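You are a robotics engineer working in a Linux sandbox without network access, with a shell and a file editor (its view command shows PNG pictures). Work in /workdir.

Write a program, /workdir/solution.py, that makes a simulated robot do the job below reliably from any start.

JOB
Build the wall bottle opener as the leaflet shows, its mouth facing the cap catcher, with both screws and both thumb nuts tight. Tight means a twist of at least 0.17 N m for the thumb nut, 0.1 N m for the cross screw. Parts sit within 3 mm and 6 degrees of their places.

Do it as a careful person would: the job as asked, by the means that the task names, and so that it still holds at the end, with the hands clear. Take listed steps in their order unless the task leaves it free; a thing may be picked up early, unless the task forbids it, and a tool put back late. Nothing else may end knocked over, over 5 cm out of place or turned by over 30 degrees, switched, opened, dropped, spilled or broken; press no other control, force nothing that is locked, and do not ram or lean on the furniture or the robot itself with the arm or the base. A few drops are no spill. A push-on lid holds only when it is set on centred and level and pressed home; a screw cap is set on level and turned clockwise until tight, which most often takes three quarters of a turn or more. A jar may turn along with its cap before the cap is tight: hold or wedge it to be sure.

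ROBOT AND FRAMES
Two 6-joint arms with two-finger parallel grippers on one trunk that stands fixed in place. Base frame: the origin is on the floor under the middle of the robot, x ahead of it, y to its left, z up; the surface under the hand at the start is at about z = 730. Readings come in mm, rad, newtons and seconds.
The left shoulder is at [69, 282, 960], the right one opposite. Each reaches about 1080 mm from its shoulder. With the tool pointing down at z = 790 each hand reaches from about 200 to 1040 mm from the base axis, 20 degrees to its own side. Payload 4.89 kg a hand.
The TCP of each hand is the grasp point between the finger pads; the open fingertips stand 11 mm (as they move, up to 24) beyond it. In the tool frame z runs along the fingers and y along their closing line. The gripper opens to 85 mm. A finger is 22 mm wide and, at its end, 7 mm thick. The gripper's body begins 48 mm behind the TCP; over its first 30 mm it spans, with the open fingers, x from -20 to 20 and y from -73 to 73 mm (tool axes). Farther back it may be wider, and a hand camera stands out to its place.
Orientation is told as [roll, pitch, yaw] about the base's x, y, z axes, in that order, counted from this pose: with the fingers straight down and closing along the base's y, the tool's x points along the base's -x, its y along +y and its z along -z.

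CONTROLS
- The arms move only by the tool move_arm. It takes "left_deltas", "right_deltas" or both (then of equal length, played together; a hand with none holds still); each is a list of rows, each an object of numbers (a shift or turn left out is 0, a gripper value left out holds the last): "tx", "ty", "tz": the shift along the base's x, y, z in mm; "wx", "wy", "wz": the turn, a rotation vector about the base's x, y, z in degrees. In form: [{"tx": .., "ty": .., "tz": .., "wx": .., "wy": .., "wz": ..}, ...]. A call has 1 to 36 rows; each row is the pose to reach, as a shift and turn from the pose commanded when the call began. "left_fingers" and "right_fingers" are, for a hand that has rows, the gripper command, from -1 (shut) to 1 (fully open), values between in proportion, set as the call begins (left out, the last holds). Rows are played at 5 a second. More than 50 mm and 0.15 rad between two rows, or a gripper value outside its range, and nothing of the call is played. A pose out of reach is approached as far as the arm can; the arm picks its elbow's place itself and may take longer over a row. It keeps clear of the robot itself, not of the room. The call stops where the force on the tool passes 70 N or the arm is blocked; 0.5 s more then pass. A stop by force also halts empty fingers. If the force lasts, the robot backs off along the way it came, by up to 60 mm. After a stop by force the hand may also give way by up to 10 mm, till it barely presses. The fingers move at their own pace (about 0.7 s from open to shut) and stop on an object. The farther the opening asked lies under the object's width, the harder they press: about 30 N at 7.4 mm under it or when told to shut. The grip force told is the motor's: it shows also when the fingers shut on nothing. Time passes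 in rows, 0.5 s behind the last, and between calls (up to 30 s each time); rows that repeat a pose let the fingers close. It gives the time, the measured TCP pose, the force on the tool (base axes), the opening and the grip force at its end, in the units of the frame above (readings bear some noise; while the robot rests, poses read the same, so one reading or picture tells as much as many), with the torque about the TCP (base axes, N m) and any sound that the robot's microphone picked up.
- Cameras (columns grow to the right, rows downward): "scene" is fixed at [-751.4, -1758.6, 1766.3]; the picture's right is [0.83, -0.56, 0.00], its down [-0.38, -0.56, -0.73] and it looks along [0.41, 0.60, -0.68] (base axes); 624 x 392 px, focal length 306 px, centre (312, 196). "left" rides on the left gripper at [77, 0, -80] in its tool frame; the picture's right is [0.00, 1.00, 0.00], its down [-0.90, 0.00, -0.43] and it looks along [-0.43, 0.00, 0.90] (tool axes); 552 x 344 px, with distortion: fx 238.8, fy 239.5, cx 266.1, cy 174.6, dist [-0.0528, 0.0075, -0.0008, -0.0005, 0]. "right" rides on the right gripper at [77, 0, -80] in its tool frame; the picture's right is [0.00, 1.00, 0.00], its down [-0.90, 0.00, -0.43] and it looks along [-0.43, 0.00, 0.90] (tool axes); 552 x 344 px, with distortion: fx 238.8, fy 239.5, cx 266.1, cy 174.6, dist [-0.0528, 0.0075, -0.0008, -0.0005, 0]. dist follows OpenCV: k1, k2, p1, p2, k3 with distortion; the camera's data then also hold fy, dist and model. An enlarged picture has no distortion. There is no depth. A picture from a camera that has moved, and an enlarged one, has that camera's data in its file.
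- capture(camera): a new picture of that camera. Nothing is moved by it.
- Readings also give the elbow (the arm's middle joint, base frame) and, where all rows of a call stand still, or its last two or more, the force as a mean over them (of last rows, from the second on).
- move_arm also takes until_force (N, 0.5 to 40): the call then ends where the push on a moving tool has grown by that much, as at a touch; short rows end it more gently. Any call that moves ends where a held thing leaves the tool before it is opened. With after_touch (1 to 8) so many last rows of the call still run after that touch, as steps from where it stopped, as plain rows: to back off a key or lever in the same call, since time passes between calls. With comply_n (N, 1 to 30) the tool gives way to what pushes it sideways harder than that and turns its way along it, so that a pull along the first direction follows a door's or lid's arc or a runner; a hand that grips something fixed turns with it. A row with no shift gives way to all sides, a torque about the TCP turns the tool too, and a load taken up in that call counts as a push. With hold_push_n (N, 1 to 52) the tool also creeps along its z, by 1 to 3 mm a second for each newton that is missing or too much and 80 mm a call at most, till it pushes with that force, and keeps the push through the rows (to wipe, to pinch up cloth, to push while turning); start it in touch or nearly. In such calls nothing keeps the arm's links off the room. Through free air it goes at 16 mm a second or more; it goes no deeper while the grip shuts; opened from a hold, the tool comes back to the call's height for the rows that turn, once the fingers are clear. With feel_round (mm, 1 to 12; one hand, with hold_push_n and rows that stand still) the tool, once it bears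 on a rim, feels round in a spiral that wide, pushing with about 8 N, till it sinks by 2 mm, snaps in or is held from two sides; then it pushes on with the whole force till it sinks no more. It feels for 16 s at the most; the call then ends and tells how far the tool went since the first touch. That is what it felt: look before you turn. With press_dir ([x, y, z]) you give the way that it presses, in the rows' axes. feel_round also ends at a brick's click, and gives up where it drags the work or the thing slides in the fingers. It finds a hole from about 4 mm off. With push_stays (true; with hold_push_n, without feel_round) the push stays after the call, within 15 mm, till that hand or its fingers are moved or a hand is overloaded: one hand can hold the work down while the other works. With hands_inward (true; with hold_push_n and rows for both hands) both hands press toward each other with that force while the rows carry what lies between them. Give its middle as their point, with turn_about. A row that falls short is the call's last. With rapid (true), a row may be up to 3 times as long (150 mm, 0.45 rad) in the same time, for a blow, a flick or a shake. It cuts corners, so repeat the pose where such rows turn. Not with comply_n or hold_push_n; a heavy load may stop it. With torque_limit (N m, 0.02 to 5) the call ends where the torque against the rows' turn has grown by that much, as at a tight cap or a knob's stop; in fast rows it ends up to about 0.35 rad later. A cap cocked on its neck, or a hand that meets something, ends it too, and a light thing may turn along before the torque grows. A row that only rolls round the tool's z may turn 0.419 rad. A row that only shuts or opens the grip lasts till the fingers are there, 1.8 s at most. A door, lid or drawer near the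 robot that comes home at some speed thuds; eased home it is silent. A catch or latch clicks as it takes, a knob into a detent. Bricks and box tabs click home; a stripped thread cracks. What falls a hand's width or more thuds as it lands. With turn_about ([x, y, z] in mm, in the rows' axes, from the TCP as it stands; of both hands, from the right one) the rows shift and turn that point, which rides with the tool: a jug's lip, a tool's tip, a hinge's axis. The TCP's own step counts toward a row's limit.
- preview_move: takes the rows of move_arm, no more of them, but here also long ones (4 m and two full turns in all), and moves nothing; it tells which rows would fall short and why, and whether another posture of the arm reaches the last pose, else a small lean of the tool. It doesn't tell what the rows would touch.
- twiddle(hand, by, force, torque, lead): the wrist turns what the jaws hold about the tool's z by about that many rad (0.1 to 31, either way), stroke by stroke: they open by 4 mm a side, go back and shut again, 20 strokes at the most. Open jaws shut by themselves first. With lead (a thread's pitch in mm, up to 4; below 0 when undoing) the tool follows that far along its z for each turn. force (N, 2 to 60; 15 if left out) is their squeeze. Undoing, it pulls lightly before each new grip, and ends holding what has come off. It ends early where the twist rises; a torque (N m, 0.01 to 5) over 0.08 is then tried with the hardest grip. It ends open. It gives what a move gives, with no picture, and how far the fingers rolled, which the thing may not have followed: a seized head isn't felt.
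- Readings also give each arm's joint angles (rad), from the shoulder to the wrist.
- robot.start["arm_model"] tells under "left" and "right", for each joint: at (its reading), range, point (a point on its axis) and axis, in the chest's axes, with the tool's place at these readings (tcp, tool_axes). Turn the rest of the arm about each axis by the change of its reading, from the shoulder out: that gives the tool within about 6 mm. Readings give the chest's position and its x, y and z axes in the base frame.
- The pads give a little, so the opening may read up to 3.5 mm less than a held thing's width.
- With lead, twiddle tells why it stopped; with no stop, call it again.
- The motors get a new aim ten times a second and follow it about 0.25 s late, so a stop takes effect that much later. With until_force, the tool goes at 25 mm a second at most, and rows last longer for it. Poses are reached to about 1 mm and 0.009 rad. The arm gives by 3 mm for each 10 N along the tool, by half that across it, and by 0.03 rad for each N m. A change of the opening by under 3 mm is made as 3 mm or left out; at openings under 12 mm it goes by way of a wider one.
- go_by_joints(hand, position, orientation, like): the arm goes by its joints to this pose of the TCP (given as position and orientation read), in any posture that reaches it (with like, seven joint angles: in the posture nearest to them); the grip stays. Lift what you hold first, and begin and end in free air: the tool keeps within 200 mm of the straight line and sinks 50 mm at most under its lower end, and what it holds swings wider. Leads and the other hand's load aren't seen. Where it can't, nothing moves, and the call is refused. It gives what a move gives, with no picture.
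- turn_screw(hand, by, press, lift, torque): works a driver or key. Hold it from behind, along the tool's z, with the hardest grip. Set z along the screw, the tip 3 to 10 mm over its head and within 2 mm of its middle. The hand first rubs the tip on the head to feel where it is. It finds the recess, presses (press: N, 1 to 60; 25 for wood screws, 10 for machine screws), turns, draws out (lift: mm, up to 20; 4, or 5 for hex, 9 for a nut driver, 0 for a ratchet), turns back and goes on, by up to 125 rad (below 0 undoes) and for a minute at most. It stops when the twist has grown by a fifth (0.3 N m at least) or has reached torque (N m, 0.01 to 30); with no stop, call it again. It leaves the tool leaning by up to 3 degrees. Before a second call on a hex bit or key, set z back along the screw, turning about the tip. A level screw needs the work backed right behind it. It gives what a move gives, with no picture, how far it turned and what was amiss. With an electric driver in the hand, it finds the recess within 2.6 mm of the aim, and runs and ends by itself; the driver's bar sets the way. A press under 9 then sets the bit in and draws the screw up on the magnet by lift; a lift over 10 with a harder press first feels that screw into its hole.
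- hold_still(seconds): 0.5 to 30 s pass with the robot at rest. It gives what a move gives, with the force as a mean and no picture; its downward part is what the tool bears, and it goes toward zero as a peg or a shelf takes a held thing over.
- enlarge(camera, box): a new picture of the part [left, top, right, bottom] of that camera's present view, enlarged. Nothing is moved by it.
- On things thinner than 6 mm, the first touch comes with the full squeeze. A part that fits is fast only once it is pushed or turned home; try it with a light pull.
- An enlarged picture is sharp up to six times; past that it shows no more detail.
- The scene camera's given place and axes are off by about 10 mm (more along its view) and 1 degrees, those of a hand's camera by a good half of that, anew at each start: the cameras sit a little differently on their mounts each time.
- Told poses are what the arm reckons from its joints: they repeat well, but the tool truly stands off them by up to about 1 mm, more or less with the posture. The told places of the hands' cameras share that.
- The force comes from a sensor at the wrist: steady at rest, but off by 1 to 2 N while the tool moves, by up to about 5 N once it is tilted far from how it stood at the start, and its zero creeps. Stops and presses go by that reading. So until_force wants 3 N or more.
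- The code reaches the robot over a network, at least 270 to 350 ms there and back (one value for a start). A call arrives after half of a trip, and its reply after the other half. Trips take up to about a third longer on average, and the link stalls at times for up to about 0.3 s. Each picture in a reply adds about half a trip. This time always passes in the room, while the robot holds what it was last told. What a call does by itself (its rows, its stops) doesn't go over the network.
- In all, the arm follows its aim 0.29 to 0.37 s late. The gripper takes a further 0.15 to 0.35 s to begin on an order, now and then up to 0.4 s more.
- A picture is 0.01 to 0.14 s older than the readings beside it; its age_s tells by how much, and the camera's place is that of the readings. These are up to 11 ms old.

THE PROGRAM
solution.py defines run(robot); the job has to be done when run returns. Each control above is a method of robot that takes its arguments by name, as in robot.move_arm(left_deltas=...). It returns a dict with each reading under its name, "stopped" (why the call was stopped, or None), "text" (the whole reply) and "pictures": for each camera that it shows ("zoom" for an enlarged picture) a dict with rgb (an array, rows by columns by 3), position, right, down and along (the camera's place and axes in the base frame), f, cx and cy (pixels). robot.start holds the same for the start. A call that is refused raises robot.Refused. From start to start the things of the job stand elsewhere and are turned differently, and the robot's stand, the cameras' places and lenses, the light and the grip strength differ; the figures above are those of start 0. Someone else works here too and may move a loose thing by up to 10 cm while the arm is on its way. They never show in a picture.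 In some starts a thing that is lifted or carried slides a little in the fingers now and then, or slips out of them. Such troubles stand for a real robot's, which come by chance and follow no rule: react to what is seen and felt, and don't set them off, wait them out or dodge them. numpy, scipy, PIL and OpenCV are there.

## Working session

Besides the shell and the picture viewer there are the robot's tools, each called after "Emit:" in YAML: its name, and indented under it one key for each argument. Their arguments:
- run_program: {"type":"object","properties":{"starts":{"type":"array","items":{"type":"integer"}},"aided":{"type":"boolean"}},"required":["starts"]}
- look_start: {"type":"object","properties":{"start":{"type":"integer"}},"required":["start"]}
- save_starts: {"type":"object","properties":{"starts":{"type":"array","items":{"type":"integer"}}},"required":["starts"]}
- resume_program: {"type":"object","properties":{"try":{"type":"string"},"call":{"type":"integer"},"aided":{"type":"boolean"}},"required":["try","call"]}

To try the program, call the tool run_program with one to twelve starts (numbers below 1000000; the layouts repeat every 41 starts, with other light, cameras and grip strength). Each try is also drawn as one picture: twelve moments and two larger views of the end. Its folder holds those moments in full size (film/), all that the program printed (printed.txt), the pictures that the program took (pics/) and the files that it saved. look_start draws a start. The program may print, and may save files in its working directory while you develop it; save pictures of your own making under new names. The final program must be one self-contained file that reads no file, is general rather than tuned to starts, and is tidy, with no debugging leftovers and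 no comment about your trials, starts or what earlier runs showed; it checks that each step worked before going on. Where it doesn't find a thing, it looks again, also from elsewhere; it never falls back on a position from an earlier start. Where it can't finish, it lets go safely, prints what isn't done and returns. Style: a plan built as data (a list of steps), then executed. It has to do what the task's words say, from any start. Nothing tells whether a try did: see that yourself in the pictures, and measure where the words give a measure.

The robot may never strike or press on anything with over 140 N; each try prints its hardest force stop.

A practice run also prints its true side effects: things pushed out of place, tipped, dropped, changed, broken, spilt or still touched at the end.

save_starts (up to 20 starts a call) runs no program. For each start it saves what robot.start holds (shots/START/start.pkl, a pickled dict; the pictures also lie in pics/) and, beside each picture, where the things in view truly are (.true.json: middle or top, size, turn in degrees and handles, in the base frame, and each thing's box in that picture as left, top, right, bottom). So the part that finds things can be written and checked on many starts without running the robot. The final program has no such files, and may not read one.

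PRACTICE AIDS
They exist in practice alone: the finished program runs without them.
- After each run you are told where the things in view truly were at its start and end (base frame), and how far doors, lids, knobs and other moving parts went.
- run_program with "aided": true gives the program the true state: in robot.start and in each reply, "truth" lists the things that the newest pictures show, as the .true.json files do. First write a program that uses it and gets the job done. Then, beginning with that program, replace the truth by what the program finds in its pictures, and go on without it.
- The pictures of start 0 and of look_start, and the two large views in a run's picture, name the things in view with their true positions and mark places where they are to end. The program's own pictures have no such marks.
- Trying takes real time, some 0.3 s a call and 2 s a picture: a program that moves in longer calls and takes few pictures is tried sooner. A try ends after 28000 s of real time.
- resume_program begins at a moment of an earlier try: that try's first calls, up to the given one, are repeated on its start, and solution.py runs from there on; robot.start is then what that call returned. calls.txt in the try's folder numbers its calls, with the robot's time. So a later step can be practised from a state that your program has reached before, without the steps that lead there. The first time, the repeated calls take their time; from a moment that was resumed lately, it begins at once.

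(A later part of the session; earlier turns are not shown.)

```bash
cd /workdir && cat src/g_bench.py
```

```text
# ---------------------------------------------------------------------------------------------------------------------
# The bench: where things are, and how the hands move over them, look at them, take them and put them down
# ---------------------------------------------------------------------------------------------------------------------

WORK_AREA = vec(380, -540), vec(1180, 540)
OVERVIEW = [(540, 380, 0), (720, 380, 0), (840, 380, 14), (820, 130, 14), (720, 130, 0), (540, 130, 0)]
MEETING = vec(580, 0, 940)


@dataclass
class Load:
    thing: Thing
    grip: Grip
    held: np.ndarray


def level(T):
    """The same pose of a turned thing, spun about its axis till its y is level."""
    axis = T[:3, 2]
    y = unit(np.cross(Z, axis)) if abs(axis[2]) < 0.9999 else unit(np.cross(axis, X))
    return pose(T[:3, 3], np.column_stack([np.cross(y, axis), y, axis]))


def nearest_twin(kind, T, goal):
    """The pose that is the same as the goal for this kind and takes the least turn from a pose."""
    if kind.turned:
        return pose(goal[:3, 3], swing(T[:3, 2], goal[:3, 2]) @ T[:3, :3])
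    return min((goal @ twin for twin in kind.twins), key=lambda twin: gap(twin, T)[1])


def sits_at(kind, T, goal):
    """Whether no corner of a thing is far beside, above or below where it belongs."""
    off = apply(T, kind.corners) - apply(nearest_twin(kind, T, goal), kind.corners)
    return np.linalg.norm(off[:, :2], axis=1).max() < (4.5 if kind.turned else 2.8) and np.abs(off[:, 2]).max() < 2.2


class Bench:
    def __init__(self, robot):
        self.robot = robot
        self.hands = [Hand(robot, "left"), Hand(robot, "right")]
        self.things, self.shunned, self.passes = [], [], []
        self.surveyed = self.checked = False

    def all(self, kind):
        return [thing for thing in self.things if thing.kind is kind]

    @property
    def board(self):
        return self.all(BOARD)[0]

    def fitted(self, kind, place):
        return next((t for t in self.all(kind) if t.place is not None and np.allclose(t.place[:2, 3], place[:2, 3])), None)

    def holder(self, kind):
        return next((hand for hand in self.hands if hand.load and hand.load.thing.kind is kind), None)

    def other(self, hand):
        return self.hands[hand is self.hands[0]]

    def update(self):
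        """What is fitted goes with the board, and what is held with its hand."""
        for thing in self.things:
            if thing.place is not None:
                thing.pose = self.board.pose @ thing.place
        for hand in self.hands:
            if hand.load:
                hand.load.thing.pose = hand.pose @ hand.load.held

    def standing(self, *without):
        """What is known to stand on the table."""
        self.update()
        without += tuple(hand.load.thing for hand in self.hands if hand.load)
        return [thing for thing in self.things if thing not in without and not thing.lost
                and not (thing.place is not None and self.board in without)]

    def relief(self, *without):
        return Relief(self.standing(*without))

    # Moving about

    def lift_for(self, hand, poses, relief, opening, cruise=36.0):
        """How much higher than each pose the hand and its load have to be to pass over everything that is known, and at
        a cruising height over the table."""
        poses = np.array(poses)
        spans = sorted((hand.opening, hand.opening if opening is None else opening))
        room = relief.room(hand, poses, *spans, margin=8) - 12
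        lowest = poses[:, 2, 3] + 24 * poses[:, 2, 2] - 11
        if hand.load:
            points = carried(poses @ hand.load.held, hand.load.thing.kind.skin)
            room = np.minimum(room, relief.above(points, 8) - 12)
            lowest = np.minimum(lowest, points[..., 2].min(1))
        return -np.minimum(room, lowest - TABLE - cruise)

    def travel(self, hand, goal, opening=None):
        """Goes to a pose while the other hand waits aside."""
        self.park(self.other(hand))
        self.cross(hand, goal, opening)

    def park(self, hand):
        rest = pose((450, 470 * hand.sign, 1000), tool_axes())
        if gap(hand.aim, rest)[0] > 10:
            self.cross(hand, rest)

    def cross(self, hand, goal, opening=None):
        """Goes up, across and down to a pose, if need be by way of a point nearer to the shoulder."""
        relief, start = self.relief(), hand.aim
        middle = (start[:3, 3] + goal[:3, 3]) / 2
        toward_base = unit((hand.base - middle) * vec(1, 1, 0))
        detours = [middle + toward_base * distance + Z * 40 for distance in (0, 100, 200, -100)]
        for via in [[]] + [[pose(p, tool_axes(hand.heading(p)))] for p in detours]:
            stages = [start] + via + [goal]
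            line = np.array([start] + [T for a, b in zip(stages, stages[1:]) for T in hand.between(a, b, 9, 2)])
            away = np.min([np.linalg.norm(line[:, :2, 3] - end[:2, 3], axis=1) for end in (start, goal)], axis=0)
            lift = self.lift_for(hand, line, relief, opening, np.clip(away - 10, 36, 100))
            floor = ndimage.maximum_filter1d((line[:, 2, 3] + lift) * (lift > 0), 9)
            floor = np.minimum(np.maximum.accumulate(floor), np.maximum.accumulate(floor[::-1])[::-1])
            line = shifted(line, np.outer(np.maximum(floor - line[:, 2, 3], 0), Z))
            if hand.reaches(line, -3).all():
                break
        else:
            raise Setback(f"the {hand.side} hand has no way there")
        corners = [line[0], *line[4:-1:4], line[-1]]
        across = [T for a, b in zip(corners, corners[1:]) for T in hand.between(a, b, 48, 8.2)]
        rise = hand.between(start, line[0], 20) + [line[0]] if gap(start, line[0])[0] > 1 else []
        sink = [line[-1]] * 2 + hand.between(line[-1], goal, 20) if gap(goal, line[-1])[0] > 1 else []
        if rise and opening is not None:
            hand.follow(rise)
            rise = []
        hand.follow(rise + across + sink, opening)

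    # Looking

    def fit(self, thing, views, slack, reaches=(5, 3, 2, 1, 0.7), start=None, about=None, lens_slack=(0,) * 6):
        """Fits a thing to pictures, leaving out what other things hide. The slack counts about the base's axes through
        the thing's middle, unless a frame is given."""
        self.update()
        start = thing.pose if start is None else start
        middle = apply(start, thing.kind.middle)
        near = [other for other in self.things if other is not thing and other.kind is not LEAFLET and not other.lost
                and np.linalg.norm(other.middle - middle) < other.kind.radius + thing.kind.radius + 80]
        for view in views:
            view.screens = [(T, [box]) for other in near for T, box in other.boxes]
            view.screens += [(hand.pose, finger_boxes(hand.opening, 3)) for hand in self.hands
                             if hand.load and hand.load.thing is thing and hand is not view.hand]
        about = pose(middle) if about is None else about
        result = fit(views, thing.kind.shape, start, slack, reaches, about, lens_slack)
        DEV.fit(thing, views, start, result)  # DEV
        return result

    def overview(self):
        """Pictures of the whole table."""
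        views = []
        for hand in (hand for hand in self.hands if not hand.load):
            for x, y, lean in OVERVIEW:
                self.travel(hand, pose((x, y * hand.sign, 1060), tool_axes(0, lean)), MAX_OPENING)
                views.append(hand.look())
            if hand.table_colour is None:
                near = [views[-6], views[-5], views[-2], views[-1]]
                hand.table_colour = np.median([view.colours[::4, ::4] for view in near], axis=(0, 1, 2))
        return views

    def vantages(self, hand, point, span, relief):
        """Tool poses from which the camera sees a point, the best first."""
        heading, found = hand.heading(point), []
        for yaw, lean, offset, extra in itertools.product(range(-135, 136, 45), (0, 15, 30, 42), (25, -20), (0, 45, 100)):
            R = tool_axes(heading + yaw, lean, heading)
            T = pose(point - R @ vec(offset, 0, 65 + 0.35 * span + extra), R)
            found.append((lean / 20 + abs(yaw) / 150 + extra / 40 + (offset < 0) / 2, T))
        poses = np.array([T for _, T in sorted(found, key=lambda pair: pair[0])])
        poses = poses[hand.reaches(poses, 5)]
        poses = poses[relief.room(hand, poses, 85, 85, margin=8) > 12]
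        return sorted(poses, key=lambda T: not relief.shows(point, apply(T, CAMERA_MOUNT[:3, 3])))

    def look_at(self, point, span, thing=None):
        """Two pictures, from two sides, of a place or of a thing that is thought to be there."""
        relief = self.relief(thing)
        point = np.r_[point[:2], max(point[2], relief.at(point) + 2)]
        for hand in sorted((hand for hand in self.hands if not hand.load), key=lambda h: np.linalg.norm(point - h.base)):
            poses = self.vantages(hand, point, span, relief)
            sights = [apply(T, CAMERA_MOUNT[:3, 3]) - point for T in poses]
            if len(poses) > 1:
                views = []
                for T in (next((T for T, s in zip(poses, sights) if angle_between(s, sights[0]) > 24), poses[-1]), poses[0]):
                    self.travel(hand, T, MAX_OPENING)
                    views.append(hand.look(point, span))
                return views
        return []

    def sightings(self, thing, views, area=WORK_AREA):
        """Rough poses at which pictures from afar seem to show a thing, the likeliest first."""
        known = self.standing(thing)
        return [guesses for guesses in Search(thing.kind, views, known).guesses(Relief(known), *area, loose=False)
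                if guesses[0].fill > 0.1]

    def spot(self, thing, views):
        """Finds roughly where a thing lies in pictures of the whole table, or else counts it as lost."""
        sightings = self.sightings(thing, views)
        if sightings and thing.kind is SCREW:
            thing.pose = sightings[0][0].pose
        elif sightings:
            fits = [(self.fit(thing, guess.views, (8, 8, 0, 0, 0, 6), (8, 5, 3, 2, 1.5, 1), guess.pose), guess.area)
                    for guess in sightings[0][:3]]
            thing.pose = max(fits, key=lambda pair: pair[0].support + pair[1] / fits[0][1])[0].pose
        thing.lost = not sightings

    def whereabouts(self, thing):
        """Where a thing may be: where it was, round about there, or anywhere on the table."""
        kind, last = thing.kind, thing.middle
        if not thing.lost:
            yield thing.pose
        thing.lost, reach = True, 200 + kind.radius
        views = self.look_at(np.r_[last[:2], TABLE], 300 + kind.radius)
        yield from (guesses[0].pose for guesses in self.sightings(thing, views, (last[:2] - reach, last[:2] + reach))[:3])
        yield from (guesses[0].pose for guesses in self.sightings(thing, self.overview())[:6])

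    def inspect(self, thing, hints=()):
        """Finds just how a loose thing lies. Hints are further poses in which it may be."""
        tried = []
        for T in self.whereabouts(thing):
            middle = apply(T, thing.kind.middle)
            if sum(np.linalg.norm(middle - p) < 8 for p in tried) < 2:
                tried.append(middle)
                if self.recognise(thing, T, hints):
                    return
        raise Setback(f"the {thing.kind.name} is not to be found")

    def recognise(self, thing, rough, hints):
        """Looks closely at a thing that is thought to lie at a rough pose, and tells whether it is there."""
        kind, middle = thing.kind, apply(rough, thing.kind.middle)
        views = self.look_at(middle, 2 * kind.radius + 40, thing)
        if not views:
            return False
        known = self.standing(thing)
        for other in known:
            if other.place is None and np.linalg.norm(other.middle - middle) < other.kind.radius + kind.radius + 25:
                seen = self.fit(other, views, (1.5, 1.5, 0, 0, 0, 1), (3, 2, 1, 0.7))
                other.pose = seen.pose if seen.support > 0.5 and seen.count > 30 else other.pose
        search, reach = Search(kind, views, self.standing(thing)), kind.radius + 15
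        guesses = sum(search.guesses(Relief(known), middle[:2] - reach, middle[:2] + reach, loose=kind is not BOARD)[:2], [])
        guesses = [guess for guess in guesses if guess.area >= 0.6 * max(guesses[0].area, 0)]
        starts = [(T, True) for T in (rough, *hints) if np.linalg.norm(apply(T, kind.middle) - middle) < reach]
        for resting, count in ((True, 7), (False, 3)):
            starts += [(guess.pose, resting) for guess in guesses if guess.resting == resting][:count]
        reaches, found = np.clip(kind.radius / 5, 2.5, 6) * vec(1, 0.7, 0.45, 0.3, 0.2) + 0.15, []
        for start, resting in starts:
            seen = self.fit(thing, views, (4, 4, 0.5, 0, 0, 15) if resting else (4, 4, 4, 10, 10, 15), reaches, start)
            T = shifted(seen.pose, Z * resting * (start[2, 3] - seen.pose[2, 3]))
            area, shown = search.likeness(T[None], views)[:, 0]
            found.append((seen.support + 0.4 * area / max(shown, 1) + 0.07 * resting, seen.support, area / max(shown, 1), T))
        _, support, fill, T = max(found, key=lambda entry: entry[0])
        DEV.recognised(self, thing, views, found, starts)  # DEV
        if support < 0.35 or fill < 0.1:
            return False
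        thing.pose, thing.lost = level(T) if kind.turned else T, False
        return True

    def calibrate(self, hand, first):
        """Finds how the camera sits on its hand, from pictures of the board from several sides, and how far the hand
        stands off from the table's height or from where the first hand has seen the board."""
        board = self.board
        middle = board.middle * vec(1, 1, 0) + Z * (TABLE + 150)
        while not hand.reaches(pose(middle + Z * 90, tool_axes(hand.heading(middle))), 10):
            middle += 10 * unit((hand.base - middle) * vec(1, 1, 0))
        heading, views, results = hand.heading(middle), [], []
        for lift, yaw, lean in ((90, 0, 0), (0, -110, 0), (0, 0, 22), (0, 110, 0)):
            T = pose(middle + Z * lift - 2 * lean * along(heading), tool_axes(heading + yaw, lean, heading))
            self.travel(hand, T, MAX_OPENING)
            views.append(hand.look(apply(board.pose, Z * BOARD_TOP), 270))
        for shift in (0 * Z, 10 * Z, -10 * Z, 6 * X, -6 * X, 6 * Y, -6 * Y):
            for yaw in (0, 180) if first else (0,):
                for view in views:
                    view.frame = view.tool @ CAMERA_MOUNT @ pose(shift)
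                seen = self.fit(board, views, (6, 6, 1.5, 0, 0, 5), (10, 8, 6, 4, 3, 2, 2, 1.5, 1, 0.7, 0.7),
                                board.pose @ flat(0, 0, 0, yaw), lens_slack=(6, 6, 9, 0.7, 0.7, 0.7))
                results.append((seen.support, seen.pose, inv(views[0].tool @ CAMERA_MOUNT) @ views[0].frame))
            support, T, lens_error = max(results, key=lambda result: result[0])
            if support > 0.88:
                break
        offset = Z * (T[2, 3] - TABLE) if first else T[:3, 3] - board.pose[:3, 3]
        DEV.log("lens", hand.side, support, len(results), lens_error[:3, 3], rotvec_of(lens_error[:3, :3]), offset)  # DEV
        if support < 0.6 or np.linalg.norm(offset) > 6:
            raise Setback("the board is not where it was seen")
        hand.lens_error, hand.offset = lens_error, hand.offset + offset
        hand.pose, hand.aim, board.pose = shifted(hand.pose, -offset), shifted(hand.aim, -offset), shifted(T, -offset)

    # Taking and putting down

    def free_spots(self, kind, count=2):
        """Places on the table that both hands reach and that have the most room round them."""
        room = cv2.distanceTransform((self.relief().heights <= TABLE).astype(np.uint8), cv2.DIST_L2, 3)
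        spots = [(room[tuple((vec(x, y) - MAP_CORNER).astype(int))], vec(x, y))
                 for x in range(500, 801, 20) for y in range(-340, 341, 20)]
        chosen = []
        for _, p in sorted(spots, key=lambda s: 0.1 * np.linalg.norm(s[1] - (600, 0)) - min(s[0], kind.radius + 100)):
            if len(chosen) < count and all(np.linalg.norm(p - q) > 160 for q in chosen):
                chosen.append(p)
        return chosen

    def stops(self, kind):
        """Poses in which a thing can be let go on the table, each with the pose in which it then lies."""
        stops = []
        for spot in self.free_spots(kind):
            for tilt, rest in [(rest, rest) for rest in kind.rests] + [(tilt, kind.rests[0]) for tilt in kind.topples]:
                for heading in [0] if kind.spins(tilt) else range(0, 360, 45):
                    T = kind.lying(turn(Z * heading) @ turn(tilt), *spot)
                    stops.append((T, T if tilt is rest else kind.lying(turn(Z * heading) @ turn(rest), *spot)))
        return stops

    def take(self, hand, thing, grip, tool):
        """Picks a thing up with the tool at this pose, after a last look at it from just above."""
        kind, relief, way = thing.kind, self.relief(thing), way_in(tool)
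        heights = np.arange(25, 200, 3)
        height = heights[np.argmax(self.lift_for(hand, shifted(tool, -np.outer(heights, way)), self.relief(), MAX_OPENING) <= 0)]
        self.travel(hand, shifted(tool, -way * height), MAX_OPENING)
        seen = self.fit(thing, [hand.look(thing.middle, 2 * kind.radius + 16)], (3, 3, 0.2, 0, 0, 5), (4, 2.5, 1.5, 1, 0.6))
        self.shunned.append(tool)
        if seen.count > 15 and seen.support < 0.3 or np.linalg.norm(apply(seen.pose, kind.middle) - thing.middle) > 5:
            raise Setback(f"the {kind.name} is not where it was seen")
        change = shifted(seen.pose, Z * (thing.pose[2, 3] - seen.pose[2, 3])) @ inv(thing.pose)
        thing.pose, tool = change @ thing.pose, change @ tool
        opening = next((grip.width + spare for spare in (14, 10)
                        if relief.room(hand, tool[None], grip.width, grip.width + spare, margin=3)[0] > 0), grip.width + 6)
        hand.follow([shifted(tool, -way * height)] * 4, opening)
        hand.settle(shifted(tool, -way * (height - 10)))
        if hand.feel(way * (way @ (tool[:3, 3] - hand.pose[:3, 3])), force=5, step=5):
            if way @ (tool[:3, 3] - hand.pose[:3, 3]) > 3:
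                raise Setback(f"the fingers met something above the {kind.name}")
            hand.move(shifted(hand.aim, -way))
        self.grasp(hand, thing, grip)
        self.shunned.pop()
        thing.home = thing.pose if thing.home is None else thing.home
        hand.move(shifted(hand.aim, Z * 25), step=10)
        self.check_load(hand)

    def grasp(self, hand, thing, grip):
        """Shuts the fingers, which centre the thing between them."""
        before = hand.opening
        hand.fingers(0)
        DEV.log("grasp", thing.kind.name, hand.side, "opening", hand.opening, "of", grip.width, "force", hand.force)  # DEV
        if abs(hand.opening + 0.5 - grip.width) > min(3.2, grip.width / 3):
            hand.fingers(before)
            raise Setback(f"the fingers missed the {thing.kind.name}")
        held = inv(hand.pose) @ thing.pose
        ideal = min((inv(twin @ grip.tool) for twin in thing.kind.twins), key=lambda T: gap(T, held)[1])
        pinched = apply(inv(ideal), vec(0, 0, fingertip(grip.width) - 6))
        R = swing(held[:3, :3] @ ideal[1, :3], Y) @ held[:3, :3]
        hand.load = Load(thing, grip, pose(apply(held, pinched) * vec(1, 0, 1) - R @ pinched, R))
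        thing.place = None

    def check_load(self, hand):
        """Makes sure that the hand still has its load, and finds how it sits in the fingers, where it may have slid."""
        load = hand.load
        kind = load.thing.kind
        if hand.opening < 2:
            hand.lose()
        if hand.opening < load.grip.width - 4.5:
            raise Setback(f"the {kind.name} has twisted in the fingers")
        self.update()
        views = [hand.look(load.thing.middle, 2 * kind.radius + 10)]
        if kind is DRIVER and load.grip in DRIVER_BUTT:
            views.append(hand.look(load.thing.pose[:3, 3] + 15 * load.thing.pose[:3, 2], 60))
        pads = hand.pose @ pose(Z * (fingertip(load.grip.width) - 6))
        seen = self.fit(load.thing, views, (0.5, 0.5, 0.3, 0.5, 1, 0.5), (1, 0.7, 0.5, 0.5), about=pads)
        slides = [(0, 0, 0, 0)] + [(*(2 * along(a)), angle) for a in (0, 90, 180, 270) for angle in (-8, 8)]
        for x, z, _, angle in slides + [(0, 0, 0, angle) for angle in (-18, 18, -30, 30)]:
            start = pads @ pose((x, 0, z), turn(Y * angle)) @ inv(pads) @ load.thing.pose
            other = self.fit(load.thing, views, (2, 0.5, 2, 0.7, 4, 0.7), (3, 2, 1.5, 1, 0.6, 0.5), start, pads)
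            seen = other if other.support > seen.support + (0.15 if angle else 0.08) and other.count > 0.7 * seen.count else seen
            if seen.support > 0.55:
                break
        load.held = inv(hand.pose) @ seen.pose
        self.update()

    def face(self, hand, poses, hardness=1.0):
        """Chooses the pose to which the load is best brought in its present grip, and the way round; None if there is none."""
        load, relief = hand.load, self.relief()
        grip = Grip(inv(load.held), load.grip.width, 0, True)
        options = [(*holds(relief, hand, T, load.thing.kind, [grip], hardness, leeway=2), T) for T in poses]
        costs, tools, T = min(options, key=lambda option: option[0][0])
        if np.isinf(costs[0]):
            return None
        load.held = inv(tools[0]) @ T
        return T

    def let_go(self, hand, spare=8.0):
        load, hand.load = hand.load, None
        load.thing.pose = hand.pose @ load.held
        hand.fingers(load.grip.width + spare)
        hand.move(shifted(hand.aim, -35 * way_in(hand.aim)), step=12)

    def lay(self, hand, wanted=None):
        """Puts the load down on the table: at the pose that is wanted if it can, or else wherever it can."""
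        kind = hand.load.thing.kind
        T = None if wanted is None else self.face(hand, [wanted])
        T = self.face(hand, [T for T, _ in self.stops(kind)]) if T is None else T
        if T is None:
            T = kind.lying(tool_axes(hand.heading(MEETING)) @ hand.load.held[:3, :3], *self.free_spots(kind)[0])
        self.travel(hand, shifted(T @ inv(hand.load.held), Z * 24))
        hand.feel(-Z * 29, force=3.5, step=4)
        self.let_go(hand)

    def shove(self, thing, anchors, distance, hands=None):
        """Draws a thing nearer, by one of some points on it, with the fingertips behind it."""
        relief = self.relief(thing)
        (cost, start, shift), hand = min(((rake(relief, hand, thing, anchor, distance), hand) for anchor in anchors
                                          for hand in hands or self.hands), key=lambda option: option[0][0])
        if np.isinf(cost):
            raise Setback(f"there is no way to take the {thing.kind.name}")
        DEV.log("shove", thing.kind.name, hand.side, cost, start[:3, 3], shift)  # DEV
        thing.home = thing.pose if thing.home is None else thing.home
        self.travel(hand, shifted(start, Z * 40), 0)
        if hand.feel(-Z * 40, force=4, step=5):
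            hand.move(shifted(hand.aim, Z * 1.5))
        hand.feel(shift, force=14, step=5)
        thing.pose = shifted(thing.pose, (hand.pose[:3, 3] - start[:3, 3] - 5 * unit(shift)) * vec(1, 1, 0))
        hand.move(shifted(hand.aim, -4 * unit(shift)))
        hand.move(shifted(hand.aim, Z * 40), step=12)

    def fetch(self, thing, finish, goals=()):
        """Takes a thing up in a grip that suits its job, laying it down on the way if need be, and tells with which hand.
        Finish gives the job's costs for a relief. If the thing turns out to be at one of the goals, it is left there."""
        kind = thing.kind
        for _ in range(7):
            self.inspect(thing, goals)
            if any(sits_at(kind, thing.pose, goal) for goal in goals):
                return None
            relief = self.relief(thing)
            for rider in self.standing(thing):
                if rider.kind.grips and rider.place is None and rider.middle[2] > Relief([thing]).at(rider.middle) > TABLE + 1:
                    self.move_aside(rider)
                    break
            else:
                leg = next_leg(relief, self.hands, thing, finish(relief), self.stops(kind), self.shunned)
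                DEV.leg(thing, leg)  # DEV
                if leg is None:
                    axis = np.eye(3)[np.ptp(kind.corners, axis=0).argmax()]
                    self.shove(thing, apply(thing.pose, kind.middle + np.outer((0, -0.7, 0.7), axis) * kind.radius), 45)
                    continue
                self.take(leg.hand, thing, leg.grip, leg.tool)
                if leg.stop is None:
                    return leg.hand
                self.lay(leg.hand, leg.stop)
        raise Setback(f"the {kind.name} would not come into a good grip")

    def move_aside(self, thing):
        spot = thing.kind.lying(turn(thing.kind.rests[0]), *self.free_spots(thing.kind)[0])
        self.lay(self.fetch(thing, lambda relief: hold_costs(relief, self.hands, spot, thing.kind)[0]), spot)

    def hand_over(self, giver, choices):
        """Passes a load to the other hand in mid air, with the hands leaning toward each other. The choices are
        pairs of a grip and the taker's tool pose in the load's frame."""
        taker, load = self.other(giver), giver.load
        thing, options = load.thing, []
        for grip, on_thing in choices:
            facing = load.held @ on_thing
            down, across = unit(Z + facing[:3, 2]), unit(facing[:3, 2] - Z)
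            R = np.column_stack([giver.sign * Y, -Z, -giver.sign * X]) @ np.array([across, down, np.cross(across, down)])
            giving = pose(MEETING, R)
            taking = giving @ facing
            if giver.reaches(giving) and taker.reaches(taking) and abs(facing[2, 2]) < 0.35:
                options.append((max(abs(giver.roll(giving)), abs(taker.roll(taking))), giving, grip, on_thing))
        if not options:
            raise Setback(f"the hands cannot pass the {thing.kind.name}")
        _, giving, grip, on_thing = min(options, key=lambda option: option[0])
        self.travel(giver, giving)
        self.check_load(giver)
        back = pose(-Z * 85)
        self.cross(taker, thing.pose @ on_thing @ back, MAX_OPENING)
        try:
            taker.move(thing.pose @ on_thing @ pose(-Z * 20), step=15)
            view = taker.look(thing.middle, 1.5 * thing.kind.radius)
            seen = self.fit(thing, [view], (1.5, 1.5, 1, 0.7, 0.7, 0), (4, 3, 2, 1, 0.7), about=thing.pose @ pose(thing.kind.middle))
            taking = (seen.pose if seen.support > 0.3 else thing.pose) @ on_thing
            taker.move(taking, grip.width + 20, step=6)
            thing.pose = taking @ inv(on_thing)
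            self.grasp(taker, thing, grip)
            giver.load = None
        finally:
            idle = taker if giver.load else giver
            idle.fingers(MAX_OPENING)
            idle.move(idle.aim @ back, step=20)
            self.park(idle)
        return taker
```

```bash
cd /workdir && cat src/h_jobs.py; cat dev/devtools.py dev/common.py dev/planall.py dev/build.sh
```

```text
# ---------------------------------------------------------------------------------------------------------------------
# The jobs
# ---------------------------------------------------------------------------------------------------------------------

SCREW_TORQUE, NUT_TORQUE = 0.18, 0.25
SCREW_TRAVEL, NUT_TRAVEL = 6.2, STUD_TOP - SLAT_TOP


@dataclass
class Recess:
    """An opening that a part's foot has to enter: the height of its rim over the part's place, the foot's half sizes, the
    tilts that put one corner ahead along x and y, the height at which the part counts as in, and the corners that may lead."""
    rim: float
    half: tuple
    tilts: tuple
    inside: float = 0.0
    corners: tuple = ((1, 1), (1, -1), (-1, 1), (-1, -1))


@dataclass(eq=False)
class Step:
    """What to do and how to tell that it is done. For a part: its place in the board's frame, the recesses that it
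    enters, and how far above its place it may stand till it is screwed down."""
    text: str
    do: object
    done: object
    kind: Kind = None
    place: np.ndarray = None
    recesses: tuple = ()
    travel: float = 0.0

    def goals(self, bench):
        return [shifted(bench.board.pose @ self.place, Z * h) for h in np.linspace(self.travel, 0, 4 if self.travel else 1)]


def survey(bench, _):
    """Finds the board, sets both cameras right by it, and then finds everything else."""
    def add(kind, needed=True):
        thing = Thing(kind, pose(MEETING), lost=True)
        bench.spot(thing, views)
        if needed or not thing.lost:
            bench.things.append(thing)
        return thing

    bench.things = []
    views = bench.overview()
    if add(BOARD).lost:
        raise Setback("the backboard is not to be seen")
    add(LEAFLET, needed=False)
    for hand in bench.hands[::-1]:
        bench.calibrate(hand, first=hand is bench.hands[-1])
    for view in views:
        view.mount()
    bench.things = [bench.board]
    add(LEAFLET, needed=False)
    rack = add(RACK, needed=False)
    for kind in (SIDE, SIDE, BOTTOM) if rack.lost else ():
        add(kind)
    if not rack.lost:
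        bench.things += panels_in(bench, rack, views)
    for kind in (NUT_BOARD, SCREW_BLOCK):
        add(kind, needed=False)
    for kind in (OPENER, SLAT, SLAT, DRIVER, NUT, NUT, SCREW, SCREW):
        add(kind)
    bench.surveyed = True
    DEV.surveyed(bench)  # DEV


def panels_in(bench, rack, views):
    """The three panels in their rack; the bottom is the one that best fits the smaller outline."""
    slots = [rack.pose @ pose((x, 0, RACK_FLOOR)) for x in (-RACK_PITCH, 0, RACK_PITCH)]
    fits = [[bench.fit(Thing(kind, T), views, (2, 2, 0, 0, 0, 2)) for kind in (SIDE, BOTTOM)] for T in slots]
    odd = np.argmax([bottom.support - side.support for side, bottom in fits])
    return [Thing(BOTTOM, bottom.pose) if i == odd else Thing(SIDE, side.pose) for i, (side, bottom) in enumerate(fits)]


def driving_pose(hand, tip):
    """The tool's pose with the driver upright and its tip at a point."""
    return pose(tip + Z * DRIVER_BUTT[0].tool[2, 3], tool_axes(hand.heading(tip)))


def driving_spare(bench, hand):
    """How much reach a hand has to spare with the driver over the screws."""
    poses = np.array([driving_pose(hand, apply(bench.board.pose, (POCKET_X, y, 50))) for y in both(SCREW_Y)])
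    return next((spare for spare in range(40, -100, -2) if hand.reaches(poses, spare).all()), -100)


def board_is_near(bench, _):
    screws_tight = all(screw.tight for screw in bench.all(SCREW))
    return screws_tight or max(driving_spare(bench, hand) for hand in bench.hands) >= (12 if bench.board.home is None else 2)


def draw_board_near(bench, _):
    return_driver(bench, None)
    hand = max(bench.hands, key=lambda hand: driving_spare(bench, hand))
    bench.inspect(bench.board)
    bench.shove(bench.board, apply(bench.board.pose, [(POCKET_X + x, 0, 0) for x in (0, -30, 30)]),
                np.clip(20 - driving_spare(bench, hand), 5, 35), [hand])
    bench.inspect(bench.board)


def see_board(bench, views):
    seen = bench.fit(bench.board, views, (5, 5, 0.3, 0, 0, 3))
    if seen.support > 0.45:
        bench.board.pose = seen.pose
    return seen.support > 0.45


def sight(bench, hand, place, T):
    """Brings the load to a pose over its place, and there finds the board and the load afresh."""
    for _ in range(4):
        tool = bench.board.pose @ place @ T @ inv(hand.load.held)
        there = gap(tool, hand.aim)[0] < 75
        if there:
            hand.move(tool, step=12 if gap(tool, hand.aim)[0] > 30 else 6)
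        else:
            bench.travel(hand, shifted(tool, Z * np.clip(STUD_TOP + 12 - (place @ T)[2, 3], 15, 62)))
        if not see_board(bench, [hand.look(apply(bench.board.pose, place[:3, 3]), 200)]):
            bench.inspect(bench.board)
        elif there:
            return bench.check_load(hand)
        else:
            bench.check_load(hand)
    raise Setback("the board is not where it was seen")


def aim_at(bench, hand, place, rim):
    sight(bench, hand, place, pose(Z * (rim + 10)))
    hand.settle(bench.board.pose @ place @ pose(Z * (rim + 4)) @ inv(hand.load.held))


def over(bench, hand, place):
    """The load's pose, counted from its place."""
    return inv(bench.board.pose @ place) @ hand.pose @ hand.load.held


def back_off(bench, hand, place, height):
    hand.move(shifted(hand.pose, Z * max(height - over(bench, hand, place)[2, 3], 3)), step=6)


def corner_first(bench, hand, place, recess, choice):
    """Lowers one corner of the load into a recess, pushes it sideways into the recess's corner and levels the load."""
    margin, dipped = 1.8, recess.rim - 1.8

    def tilted(signs, share, outward, height):
        corner = vec(*(signs * recess.half), 0)
        R = turn(share * vec(-signs[1] * recess.tilts[1], signs[0] * recess.tilts[0], 0))
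        return pose(corner + vec(*(outward * signs * np.sign(recess.tilts)), height), R) @ pose(-corner)

    def tools(*poses):
        return np.array([bench.board.pose @ place @ T @ inv(hand.load.held) for T in poses])

    def ease_of(signs):
        ends = tools(tilted(signs, 1, 0, recess.rim + 30), tilted(signs, 1, 0, dipped))
        room = bench.relief().room(hand, ends, hand.opening, hand.opening).min()
        return 100 * (hand.reaches(ends).all() and room > 1) + 10 * hand.reaches(ends, 20).all() - ends[0, 2, 2] + min(room, 10) / 10

    corners = sorted(vec(*recess.corners), key=ease_of, reverse=True)
    corners = corners[:1] + [signs for signs in corners[1:] if ease_of(signs) > 100]
    signs = corners[choice % len(corners)]
    sight(bench, hand, place, tilted(signs, 1, -margin, recess.rim + 9))
    path = [tilted(signs, 1, -margin, dipped + h) for h in (7, 4, 2, 0.5, 0, 0)]
    path += [tilted(signs, 1, margin * s, dipped) for s in (-0.5, 0, 0.5, 1, 1)]
    path += [tilted(signs, 1 - s, margin, dipped - s * min(recess.rim / 3, 3)) for s in np.linspace(0.125, 1, 8)]
    path += [tilted(signs, 0, margin * s, recess.inside + h) for s, h in ((0.8, 0), (0.4, -1.5), (0, -1.5), (0, -1.5))]
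    hand.play(list(tools(*path)), pressing=True, until_force=25)


def press_in(bench, hand, place, recess):
    """Gets the load into a close recess, by turns corner first and straight down, till it is seen to be in all round."""
    foot = corners_of(block(*map(both, recess.half), (0, 0)))

    def is_in():
        if over(bench, hand, place)[2, 3] < recess.inside + 3:
            bench.check_load(hand)
        highest = apply(over(bench, hand, place), foot)[:, 2].max() - recess.inside
        DEV.log("press_in", hand.load.thing.kind.name, recess.rim, attempt, "highest", highest, "at", over(bench, hand, place)[:3, 3], "force", hand.force)  # DEV
        return highest < max(2.0, (recess.rim - recess.inside) / 2)

    for attempt in range(10):
        if attempt % 2 == 0:
            corner_first(bench, hand, place, recess, attempt // 2)
        else:
            aim_at(bench, hand, place, recess.rim)
            hand.feel(-Z * (recess.rim - recess.inside + 6.5), 4, step=1.5)
        if is_in():
            return
        hand.wiggle(1.5 + 0.5 * (attempt // 2 % 3), 0.8)
        hand.feel(-Z * (over(bench, hand, place)[2, 3] - recess.inside + 2.5), 4, step=1.5)
        if is_in():
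            return
        back_off(bench, hand, place, recess.rim + 9)
    raise Setback(f"the {hand.load.thing.kind.name} would not go in")


def lower(bench, hand, place, rim, twist=0.0):
    """Lowers the load from over the rim of a hole or the top of a stud, and wiggles it till it is down."""
    for _ in range(3):
        aim_at(bench, hand, place, rim)
        for width in (1.2, 1.8, 2.4, None):
            hand.feel(-Z * (over(bench, hand, place)[2, 3] + 3.5), 4, step=2.5)
            DEV.log("lower", hand.load.thing.kind.name, "at", over(bench, hand, place)[:3, 3], "force", hand.force)  # DEV
            if over(bench, hand, place)[2, 3] < 1.8:
                return
            if width:
                hand.wiggle(width, twist)
        back_off(bench, hand, place, rim + 10)
    raise Setback(f"the {hand.load.thing.kind.name} would not go in")


def pick(bench, step):
    """Takes up a part for a step and tells with which hand; None if the part is found to be in its place."""
    if bench.holder(DRIVER):
        return_driver(bench, None)
    kind, goals = step.kind, step.goals(bench)
    thing = min((t for t in bench.all(kind) if t.place is None), key=lambda t: (not t.lost, t.home is None, t.middle[0]))
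    final = [0 if grip.final else np.inf for grip in kind.grips]
    hand = bench.fetch(thing, lambda relief: hold_costs(relief, bench.hands, goals[0], kind, hardness=2)[0] + final, goals)
    if hand is None:
        thing.place = shifted(step.place, Z * step.travel)
    elif bench.face(hand, goals[:1], hardness=2) is None:
        raise Setback(f"the {kind.name} sits badly in the fingers")
    return hand


def confirm(bench, step, thing):
    """Looks whether a part is in its place, and tells how far above it; if it is not, the part counts as loose again."""
    last = thing.pose
    views = bench.look_at(thing.middle, 2 * thing.kind.radius + 70)
    see_board(bench, views)
    goals, reaches = step.goals(bench), (2, 1.5, 1, 0.6) if thing.kind.turned else (4, 3, 2, 1, 0.7)
    seen = max((bench.fit(thing, views, (2, 2, 2, 4, 4, 4), reaches, T) for T in goals + [last]), key=lambda f: f.support)
    DEV.confirmed(bench, thing, seen, goals)  # DEV
    if seen.support < 0.3 or not any(sits_at(thing.kind, seen.pose, goal) for goal in goals):
        thing.pose, thing.place = seen.pose, None
        raise Setback(f"the {thing.kind.name} is not in its place")
    return (apply(seen.pose, thing.kind.middle) - apply(goals[-1], thing.kind.middle))[2]


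def leave(bench, step, hand):
    thing = hand.load.thing
    bench.let_go(hand, 7)
    thing.place = shifted(step.place, Z * step.travel)
    confirm(bench, step, thing)


def is_fitted(bench, step):
    return bench.fitted(step.kind, step.place) is not None


def is_tight(bench, step):
    return is_fitted(bench, step) and bench.fitted(step.kind, step.place).tight


def seat_part(bench, step):
    hand = pick(bench, step)
    if hand:
        for recess in step.recesses:
            press_in(bench, hand, step.place, recess)
        leave(bench, step, hand)


def lay_slat(bench, step):
    hand = pick(bench, step)
    if hand:
        lower(bench, hand, step.place, STUD_TOP - NOTCH_FLOOR, twist=1.0)
        leave(bench, step, hand)


def set_screw(bench, step):
    hand = pick(bench, step)
    if hand:
        lower(bench, hand, shifted(step.place, Z * step.travel), FLANGE + 0.5)
        leave(bench, step, hand)


def take_driver(bench):
    """Gets the driver into the fingers, from behind, of the hand that best reaches the screws. The other hand gives it
    that way, holding it by its collar."""
    hand = bench.holder(DRIVER)
    if hand is None:
        spares = np.array([driving_spare(bench, hand) for hand in bench.hands])
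        ease = np.where(spares >= 0, 2 - np.minimum(spares, 24) / 6, np.inf)
        finish = np.column_stack([ease[::-1] if grip in DRIVER_COLLAR else ease + 2 for grip in DRIVER.grips])
        bench.passes = []
        hand = bench.fetch(bench.all(DRIVER)[0], lambda _: finish)
    while hand.load.grip not in DRIVER_BUTT:
        grips, before = DRIVER_BUTT if hand.load.grip in DRIVER_COLLAR else DRIVER_COLLAR[:2], hand.load
        hand = bench.hand_over(hand, [(grip, twin @ grip.tool) for grip in grips for twin in DRIVER.twins])
        bench.passes.append((before.grip, inv(before.held)))
    return hand


def pass_driver_back(bench):
    grip, on_driver = bench.passes[-1]
    ideal = min((twin @ grip.tool for twin in DRIVER.twins), key=lambda T: gap(T, on_driver)[1])
    bench.hand_over(bench.holder(DRIVER), [(grip, ideal)])
    bench.passes.pop()


def drive_screw(bench, step):
    screw, hand, turned, idle = bench.fitted(SCREW, step.place), take_driver(bench), 0.0, 0
    for _ in range(12):
        height = SCREW_LENGTH + step.travel + 4 - 2 * min(turned / (2 * np.pi * step.travel), 1)
        R = tool_axes(hand.heading(screw.middle))
        hand.load.held = hand.load.held @ inv(nearest_twin(DRIVER, pose(R=R) @ hand.load.held, np.eye(4))) @ flat(0, 0, 0, yaw_of(bench.board.pose))
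        break


class Dev:
    """Development only."""
    def __init__(self):
        np.set_printoptions(precision=2, suppress=True, linewidth=250)
        self.truth, self.n, self.t, self.calls, self.lines = {}, 0, 0, 0, open('log.txt', 'w')
        self.keep = True

    def log(self, *a):
        print(f'[{self.t:.0f}s]', *[round(float(v), 2) if isinstance(v, (float, np.floating)) else v for v in a], file=self.lines, flush=True)

    def call(self, hand, options, reply):
        self.t = reply['time']
        if reply['stopped'] and 'until_force' not in options or reply.get('sound') or reply.get('sounds'):
            self.log('  call', hand.side, {k: v for k, v in options.items() if 'deltas' not in k}, reply['stopped'], reply.get('sound'), reply.get('sounds'))

    def picture(self, hand, reply):
        self.note(reply)
        self.n += 1
        import pickle
        p = dict(reply['pictures']['zoom']); p['rgb'] = cv2.imencode('.png', p['rgb'])[1]
        pickle.dump(dict(pic=p, lens=hand.lens_error, opening=hand.opening, side=hand.side, pose=hand.pose, truth=reply.get('truth')), open(f'v{self.n:03d}.pkl', 'wb'))

    def note(self, reply):
        for t in reply.get('truth', []):
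            for k in [k for k in self.truth if k[0] == t['name'] and np.linalg.norm(np.subtract(k[1], t['centre'])) < 8]:
                del self.truth[k]
            self.truth[t['name'], tuple(t['centre'])] = t

    def fit(self, thing, views, start, result):
        if not self.keep:
            return
        m = thing.kind.middle
        self.log(f'  fit v{self.n:03d}', thing.kind.name, 'support', result.support, result.count, 'at', apply(result.pose, m), 'moved', apply(result.pose, m) - apply(start, m), rotvec_of(result.pose[:3, :3] @ start[:3, :3].T))
        view = views[-1]
        im = np.ascontiguousarray(view.rgb.astype(np.uint8))
        p, _ = thing.kind.shape.edges(apply(inv(result.pose), view.eye)); p = apply(result.pose, p)
        if len(p):
            for u in view.project(p[view.sees(p)]):
                cv2.circle(im, tuple(np.round(u * 16).astype(int)), 9, (0, 255, 255), -1, cv2.LINE_AA, 4)
        cv2.imwrite(f'f{self.n:03d}_{thing.kind.name.split()[0]}.jpg', im[..., ::-1])

    repeats = 0

    def repeat(self, action, hand, lift):
        rng = np.random.default_rng(self.n)
        for _ in range(self.repeats):
            hand.move(shifted(hand.aim, Z * lift), step=6)
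            action()

    def said(self, reply):
        self.t = reply['time']
        skip = ('time', 'left_', 'right_', 'chest', 'truth', 'left joints', 'right joints', '- ')
        return repr(reply['stopped']) + ' | ' + ' '.join(l for l in reply['text'].split('\n') if not l.startswith(skip))[:500]

    def leg(self, thing, leg):
        self.log('leg', thing.kind.name, leg.hand.side, 'grip', thing.kind.grips.index(leg.grip), 'last' if leg.last else 'stop at %s' % leg.pose[:3, 3], 'lean', angle_between(leg.start[:3, 2], -Z), angle_between(leg.end[:3, 2], -Z))

    def check(self, bench, hand, thing):
        bench.update()
        hand.fingers(85)
        v = hand.look(thing.middle, 2 * thing.kind.radius + 30)
        bench.fit(thing, [v], (3, 3, 3, 3, 3, 3), (3, 2, 1, .7))

    def recognise(self, bench, thing, views):
        starts = [thing.pose]
        if thing.kind is SCREW:
            starts += [pose(thing.middle, turn(Z * a)) @ pose(-thing.middle) @ thing.pose for a in range(45, 360, 45)]
        self.keep = False
        best = max((bench.fit(thing, views, (5, 5, 3, 5, 5, 30), (5, 3, 2, 1, .7), start=T) for T in starts), key=lambda f: f.support)
        self.keep = True
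        T = bench.fit(thing, views, (5, 5, 3, 5, 5, 30), (2, 1, .7, .5), start=best.pose).pose
        kind = thing.kind
        T = level(T) if kind.turned else T
        rest = turn(Z * (heading_of(T[:3, 1]) - 90)) @ turn(kind.rests[0])
        return kind.lying(rest, *apply(T, kind.middle)[:2], 738 if kind in (SIDE, BOTTOM) else TABLE)

    def things(self):
        names = {'oak backboard': BOARD, 'cast opener': OPENER, 'notched catcher side': SIDE, 'catcher bottom': BOTTOM, 'front slat': SLAT, 'cross screw': SCREW,
                 'thumb nut': NUT, 'cross screwdriver': DRIVER, 'panel rack': RACK, 'screw block': SCREW_BLOCK, 'nut board': NUT_BOARD}
        out = []
        for t in self.truth.values():
            c, k = vec(*t['centre']), names.get(t['name'])
            if t['name'] == 'wall opener leaflet':
                out.append(Thing(LEAFLET, flat(c[0] - 96.5, c[1], TABLE)))
            elif k:
                R = turn(Z * (t['yaw'] + 180 * (k in (SCREW, DRIVER)))) @ turn(k.rests[0])
                out.append(Thing(k, k.lying(R, c[0], c[1], 738 if k in (SIDE, BOTTOM) else TABLE)))
        return out


DEV = Dev()
import pickle,glob,sys,os,time
from PIL import Image, ImageDraw
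for _f in sorted(glob.glob('/workdir/src/*.py')): exec(compile(open(_f).read(),_f,'exec'))
np.set_printoptions(precision=2,suppress=True,linewidth=200)
def draw(view,items,scale=1):
    im=cv2.resize(view.rgb.astype(np.uint8),None,fx=scale,fy=scale,interpolation=cv2.INTER_CUBIC)
    for shape,T in items:
        p,_=shape.edges(apply(inv(T),view.eye)); p=apply(T,p); p=p[view.sees(p)]
        for u in (view.project(p)+.5)*scale-.5: cv2.circle(im,tuple(np.round(u*16).astype(int)),12,(0,255,255),-1,cv2.LINE_AA,4)
    return im
def show(ims,cols,name='a',labels=None,scale=1):
    ims=[np.clip(i,0,255).astype(np.uint8) for i in ims]
    if scale!=1: ims=[cv2.resize(i,None,fx=scale,fy=scale,interpolation=cv2.INTER_AREA) for i in ims]
    h=max(i.shape[0] for i in ims); w=max(i.shape[1] for i in ims)
    out=Image.new('RGB',(w*cols,h*((len(ims)+cols-1)//cols)))
    for k,i in enumerate(ims):
        p=Image.fromarray(i).convert('RGB')
        if labels: ImageDraw.Draw(p).text((3,3),str(labels[k]),fill=(255,255,0))
        out.paste(p,(k%cols*w,k//cols*h))
    out.save(f'/workdir/pics/{name}.png')
def data9():
    return {int(r.split('start')[1]):pickle.load(open(r+'/data.pkl','rb')) for r in glob.glob('/workdir/runs/009*')}
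class FakeHand:
    def __init__(s,T,opening,lens,colour=None,side=None): s.pose,s.opening,s.lens_error,s.table_colour,s.offset,s.side=T,opening,lens,colour,np.zeros(3),side
def loadview(run,n):
    d=pickle.load(open(sorted(glob.glob('/workdir/runs/'+run))[-1]+f'/v{n:03d}.pkl','rb'))
    p=dict(d['pic']); p['rgb']=cv2.imdecode(p['rgb'],1)
    return View(p,FakeHand(d['pose'],d['opening'],d['lens'],d.get('colour'),d['side'])),d
def views9(d,k):
    LENS=pickle.load(open('/workdir/dev/lens9.pkl','rb'))
    vs=[(s['tag'],View(s['pic'],FakeHand(s['pose'],s['opening'],LENS[k][s['side']],None,s['side']))) for s in d['shots'] if s['tag']!='fing']
    for side in ('left','right'):
        c=np.median(np.concatenate([v.colours[::4,::4].reshape(-1,3) for g,v in vs if g=='survey' and v.hand.side==side]),0)
        for g,v in vs:
            if v.hand.side==side: v.hand.table_colour=c
    return vs
exec(open('/workdir/dev/common.py').read()); os.chdir('/tmp'); exec(open('/workdir/dev/devtools.py').read()); os.chdir('/workdir')
import json
class Rb: pass
TR=pickle.load(open('dev/truth9.pkl','rb')) if os.path.exists('dev/truth9.pkl') else {k:d['truth'] for k,d in data9().items()}
pickle.dump(TR,open('dev/truth9.pkl','wb'))
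def bench_of(k):
    r=Rb(); r.start=pickle.load(open(f'shots/{k}/start.pkl','rb'))
    b=Bench(r); DEV.truth={}
    for f in glob.glob(f'shots/{k}/pics/*.true.json'):
        tr=json.load(open(f)); DEV.note(dict(truth=tr if isinstance(tr,list) else tr['things']))
    DEV.note(dict(truth=TR.get(k,[]))); b.things=DEV.things()
    return b
if __name__=='__main__':
  for k in (map(int,sys.argv[1:]) if sys.argv[1:] else range(41)):
    b=bench_of(k)
    out=[]; t0=time.time()
    for kind,place in [(OPENER,flat(POCKET_X,0,17)),(SCREW,flat(-75,-31,16.5)),(SCREW,flat(-75,31,16.5)),(SIDE,flat(92,-52,14,90)),(SIDE,flat(92,52,14,90)),(BOTTOM,flat(130,0,14)),(SLAT,flat(66,0,64)),(SLAT,flat(118,0,64)),(NUT,flat(66,0,81)),(NUT,flat(118,0,81))]:
        th=min((t for t in b.all(kind) if t.place is None),key=lambda t:t.middle[0],default=None)
        if th is None: out.append('?'+kind.name[:3]); continue
        try:
            leg=next_leg(b.relief(th),b.hands,th,b.board.pose@place,b.stops(kind))
            a=angle_between(leg.start[:3,2],-Z)
            if a>1 or not leg.last: out.append(f"{kind.name[:3]}:{leg.hand.side[0]}{'' if leg.last else '*'}{a:.0f}")
        except Setback as e: out.append(f'{kind.name[:3]}:FAIL{np.round(th.middle[:2])}{heading_of(th.pose[:3,1]):.0f}')
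        th.place=place
    print(k,*out)
#!/bin/bash
cd /workdir; cat src/*.py dev/devtools.py "$@" > solution.py; python3 -m py_compile solution.py
```

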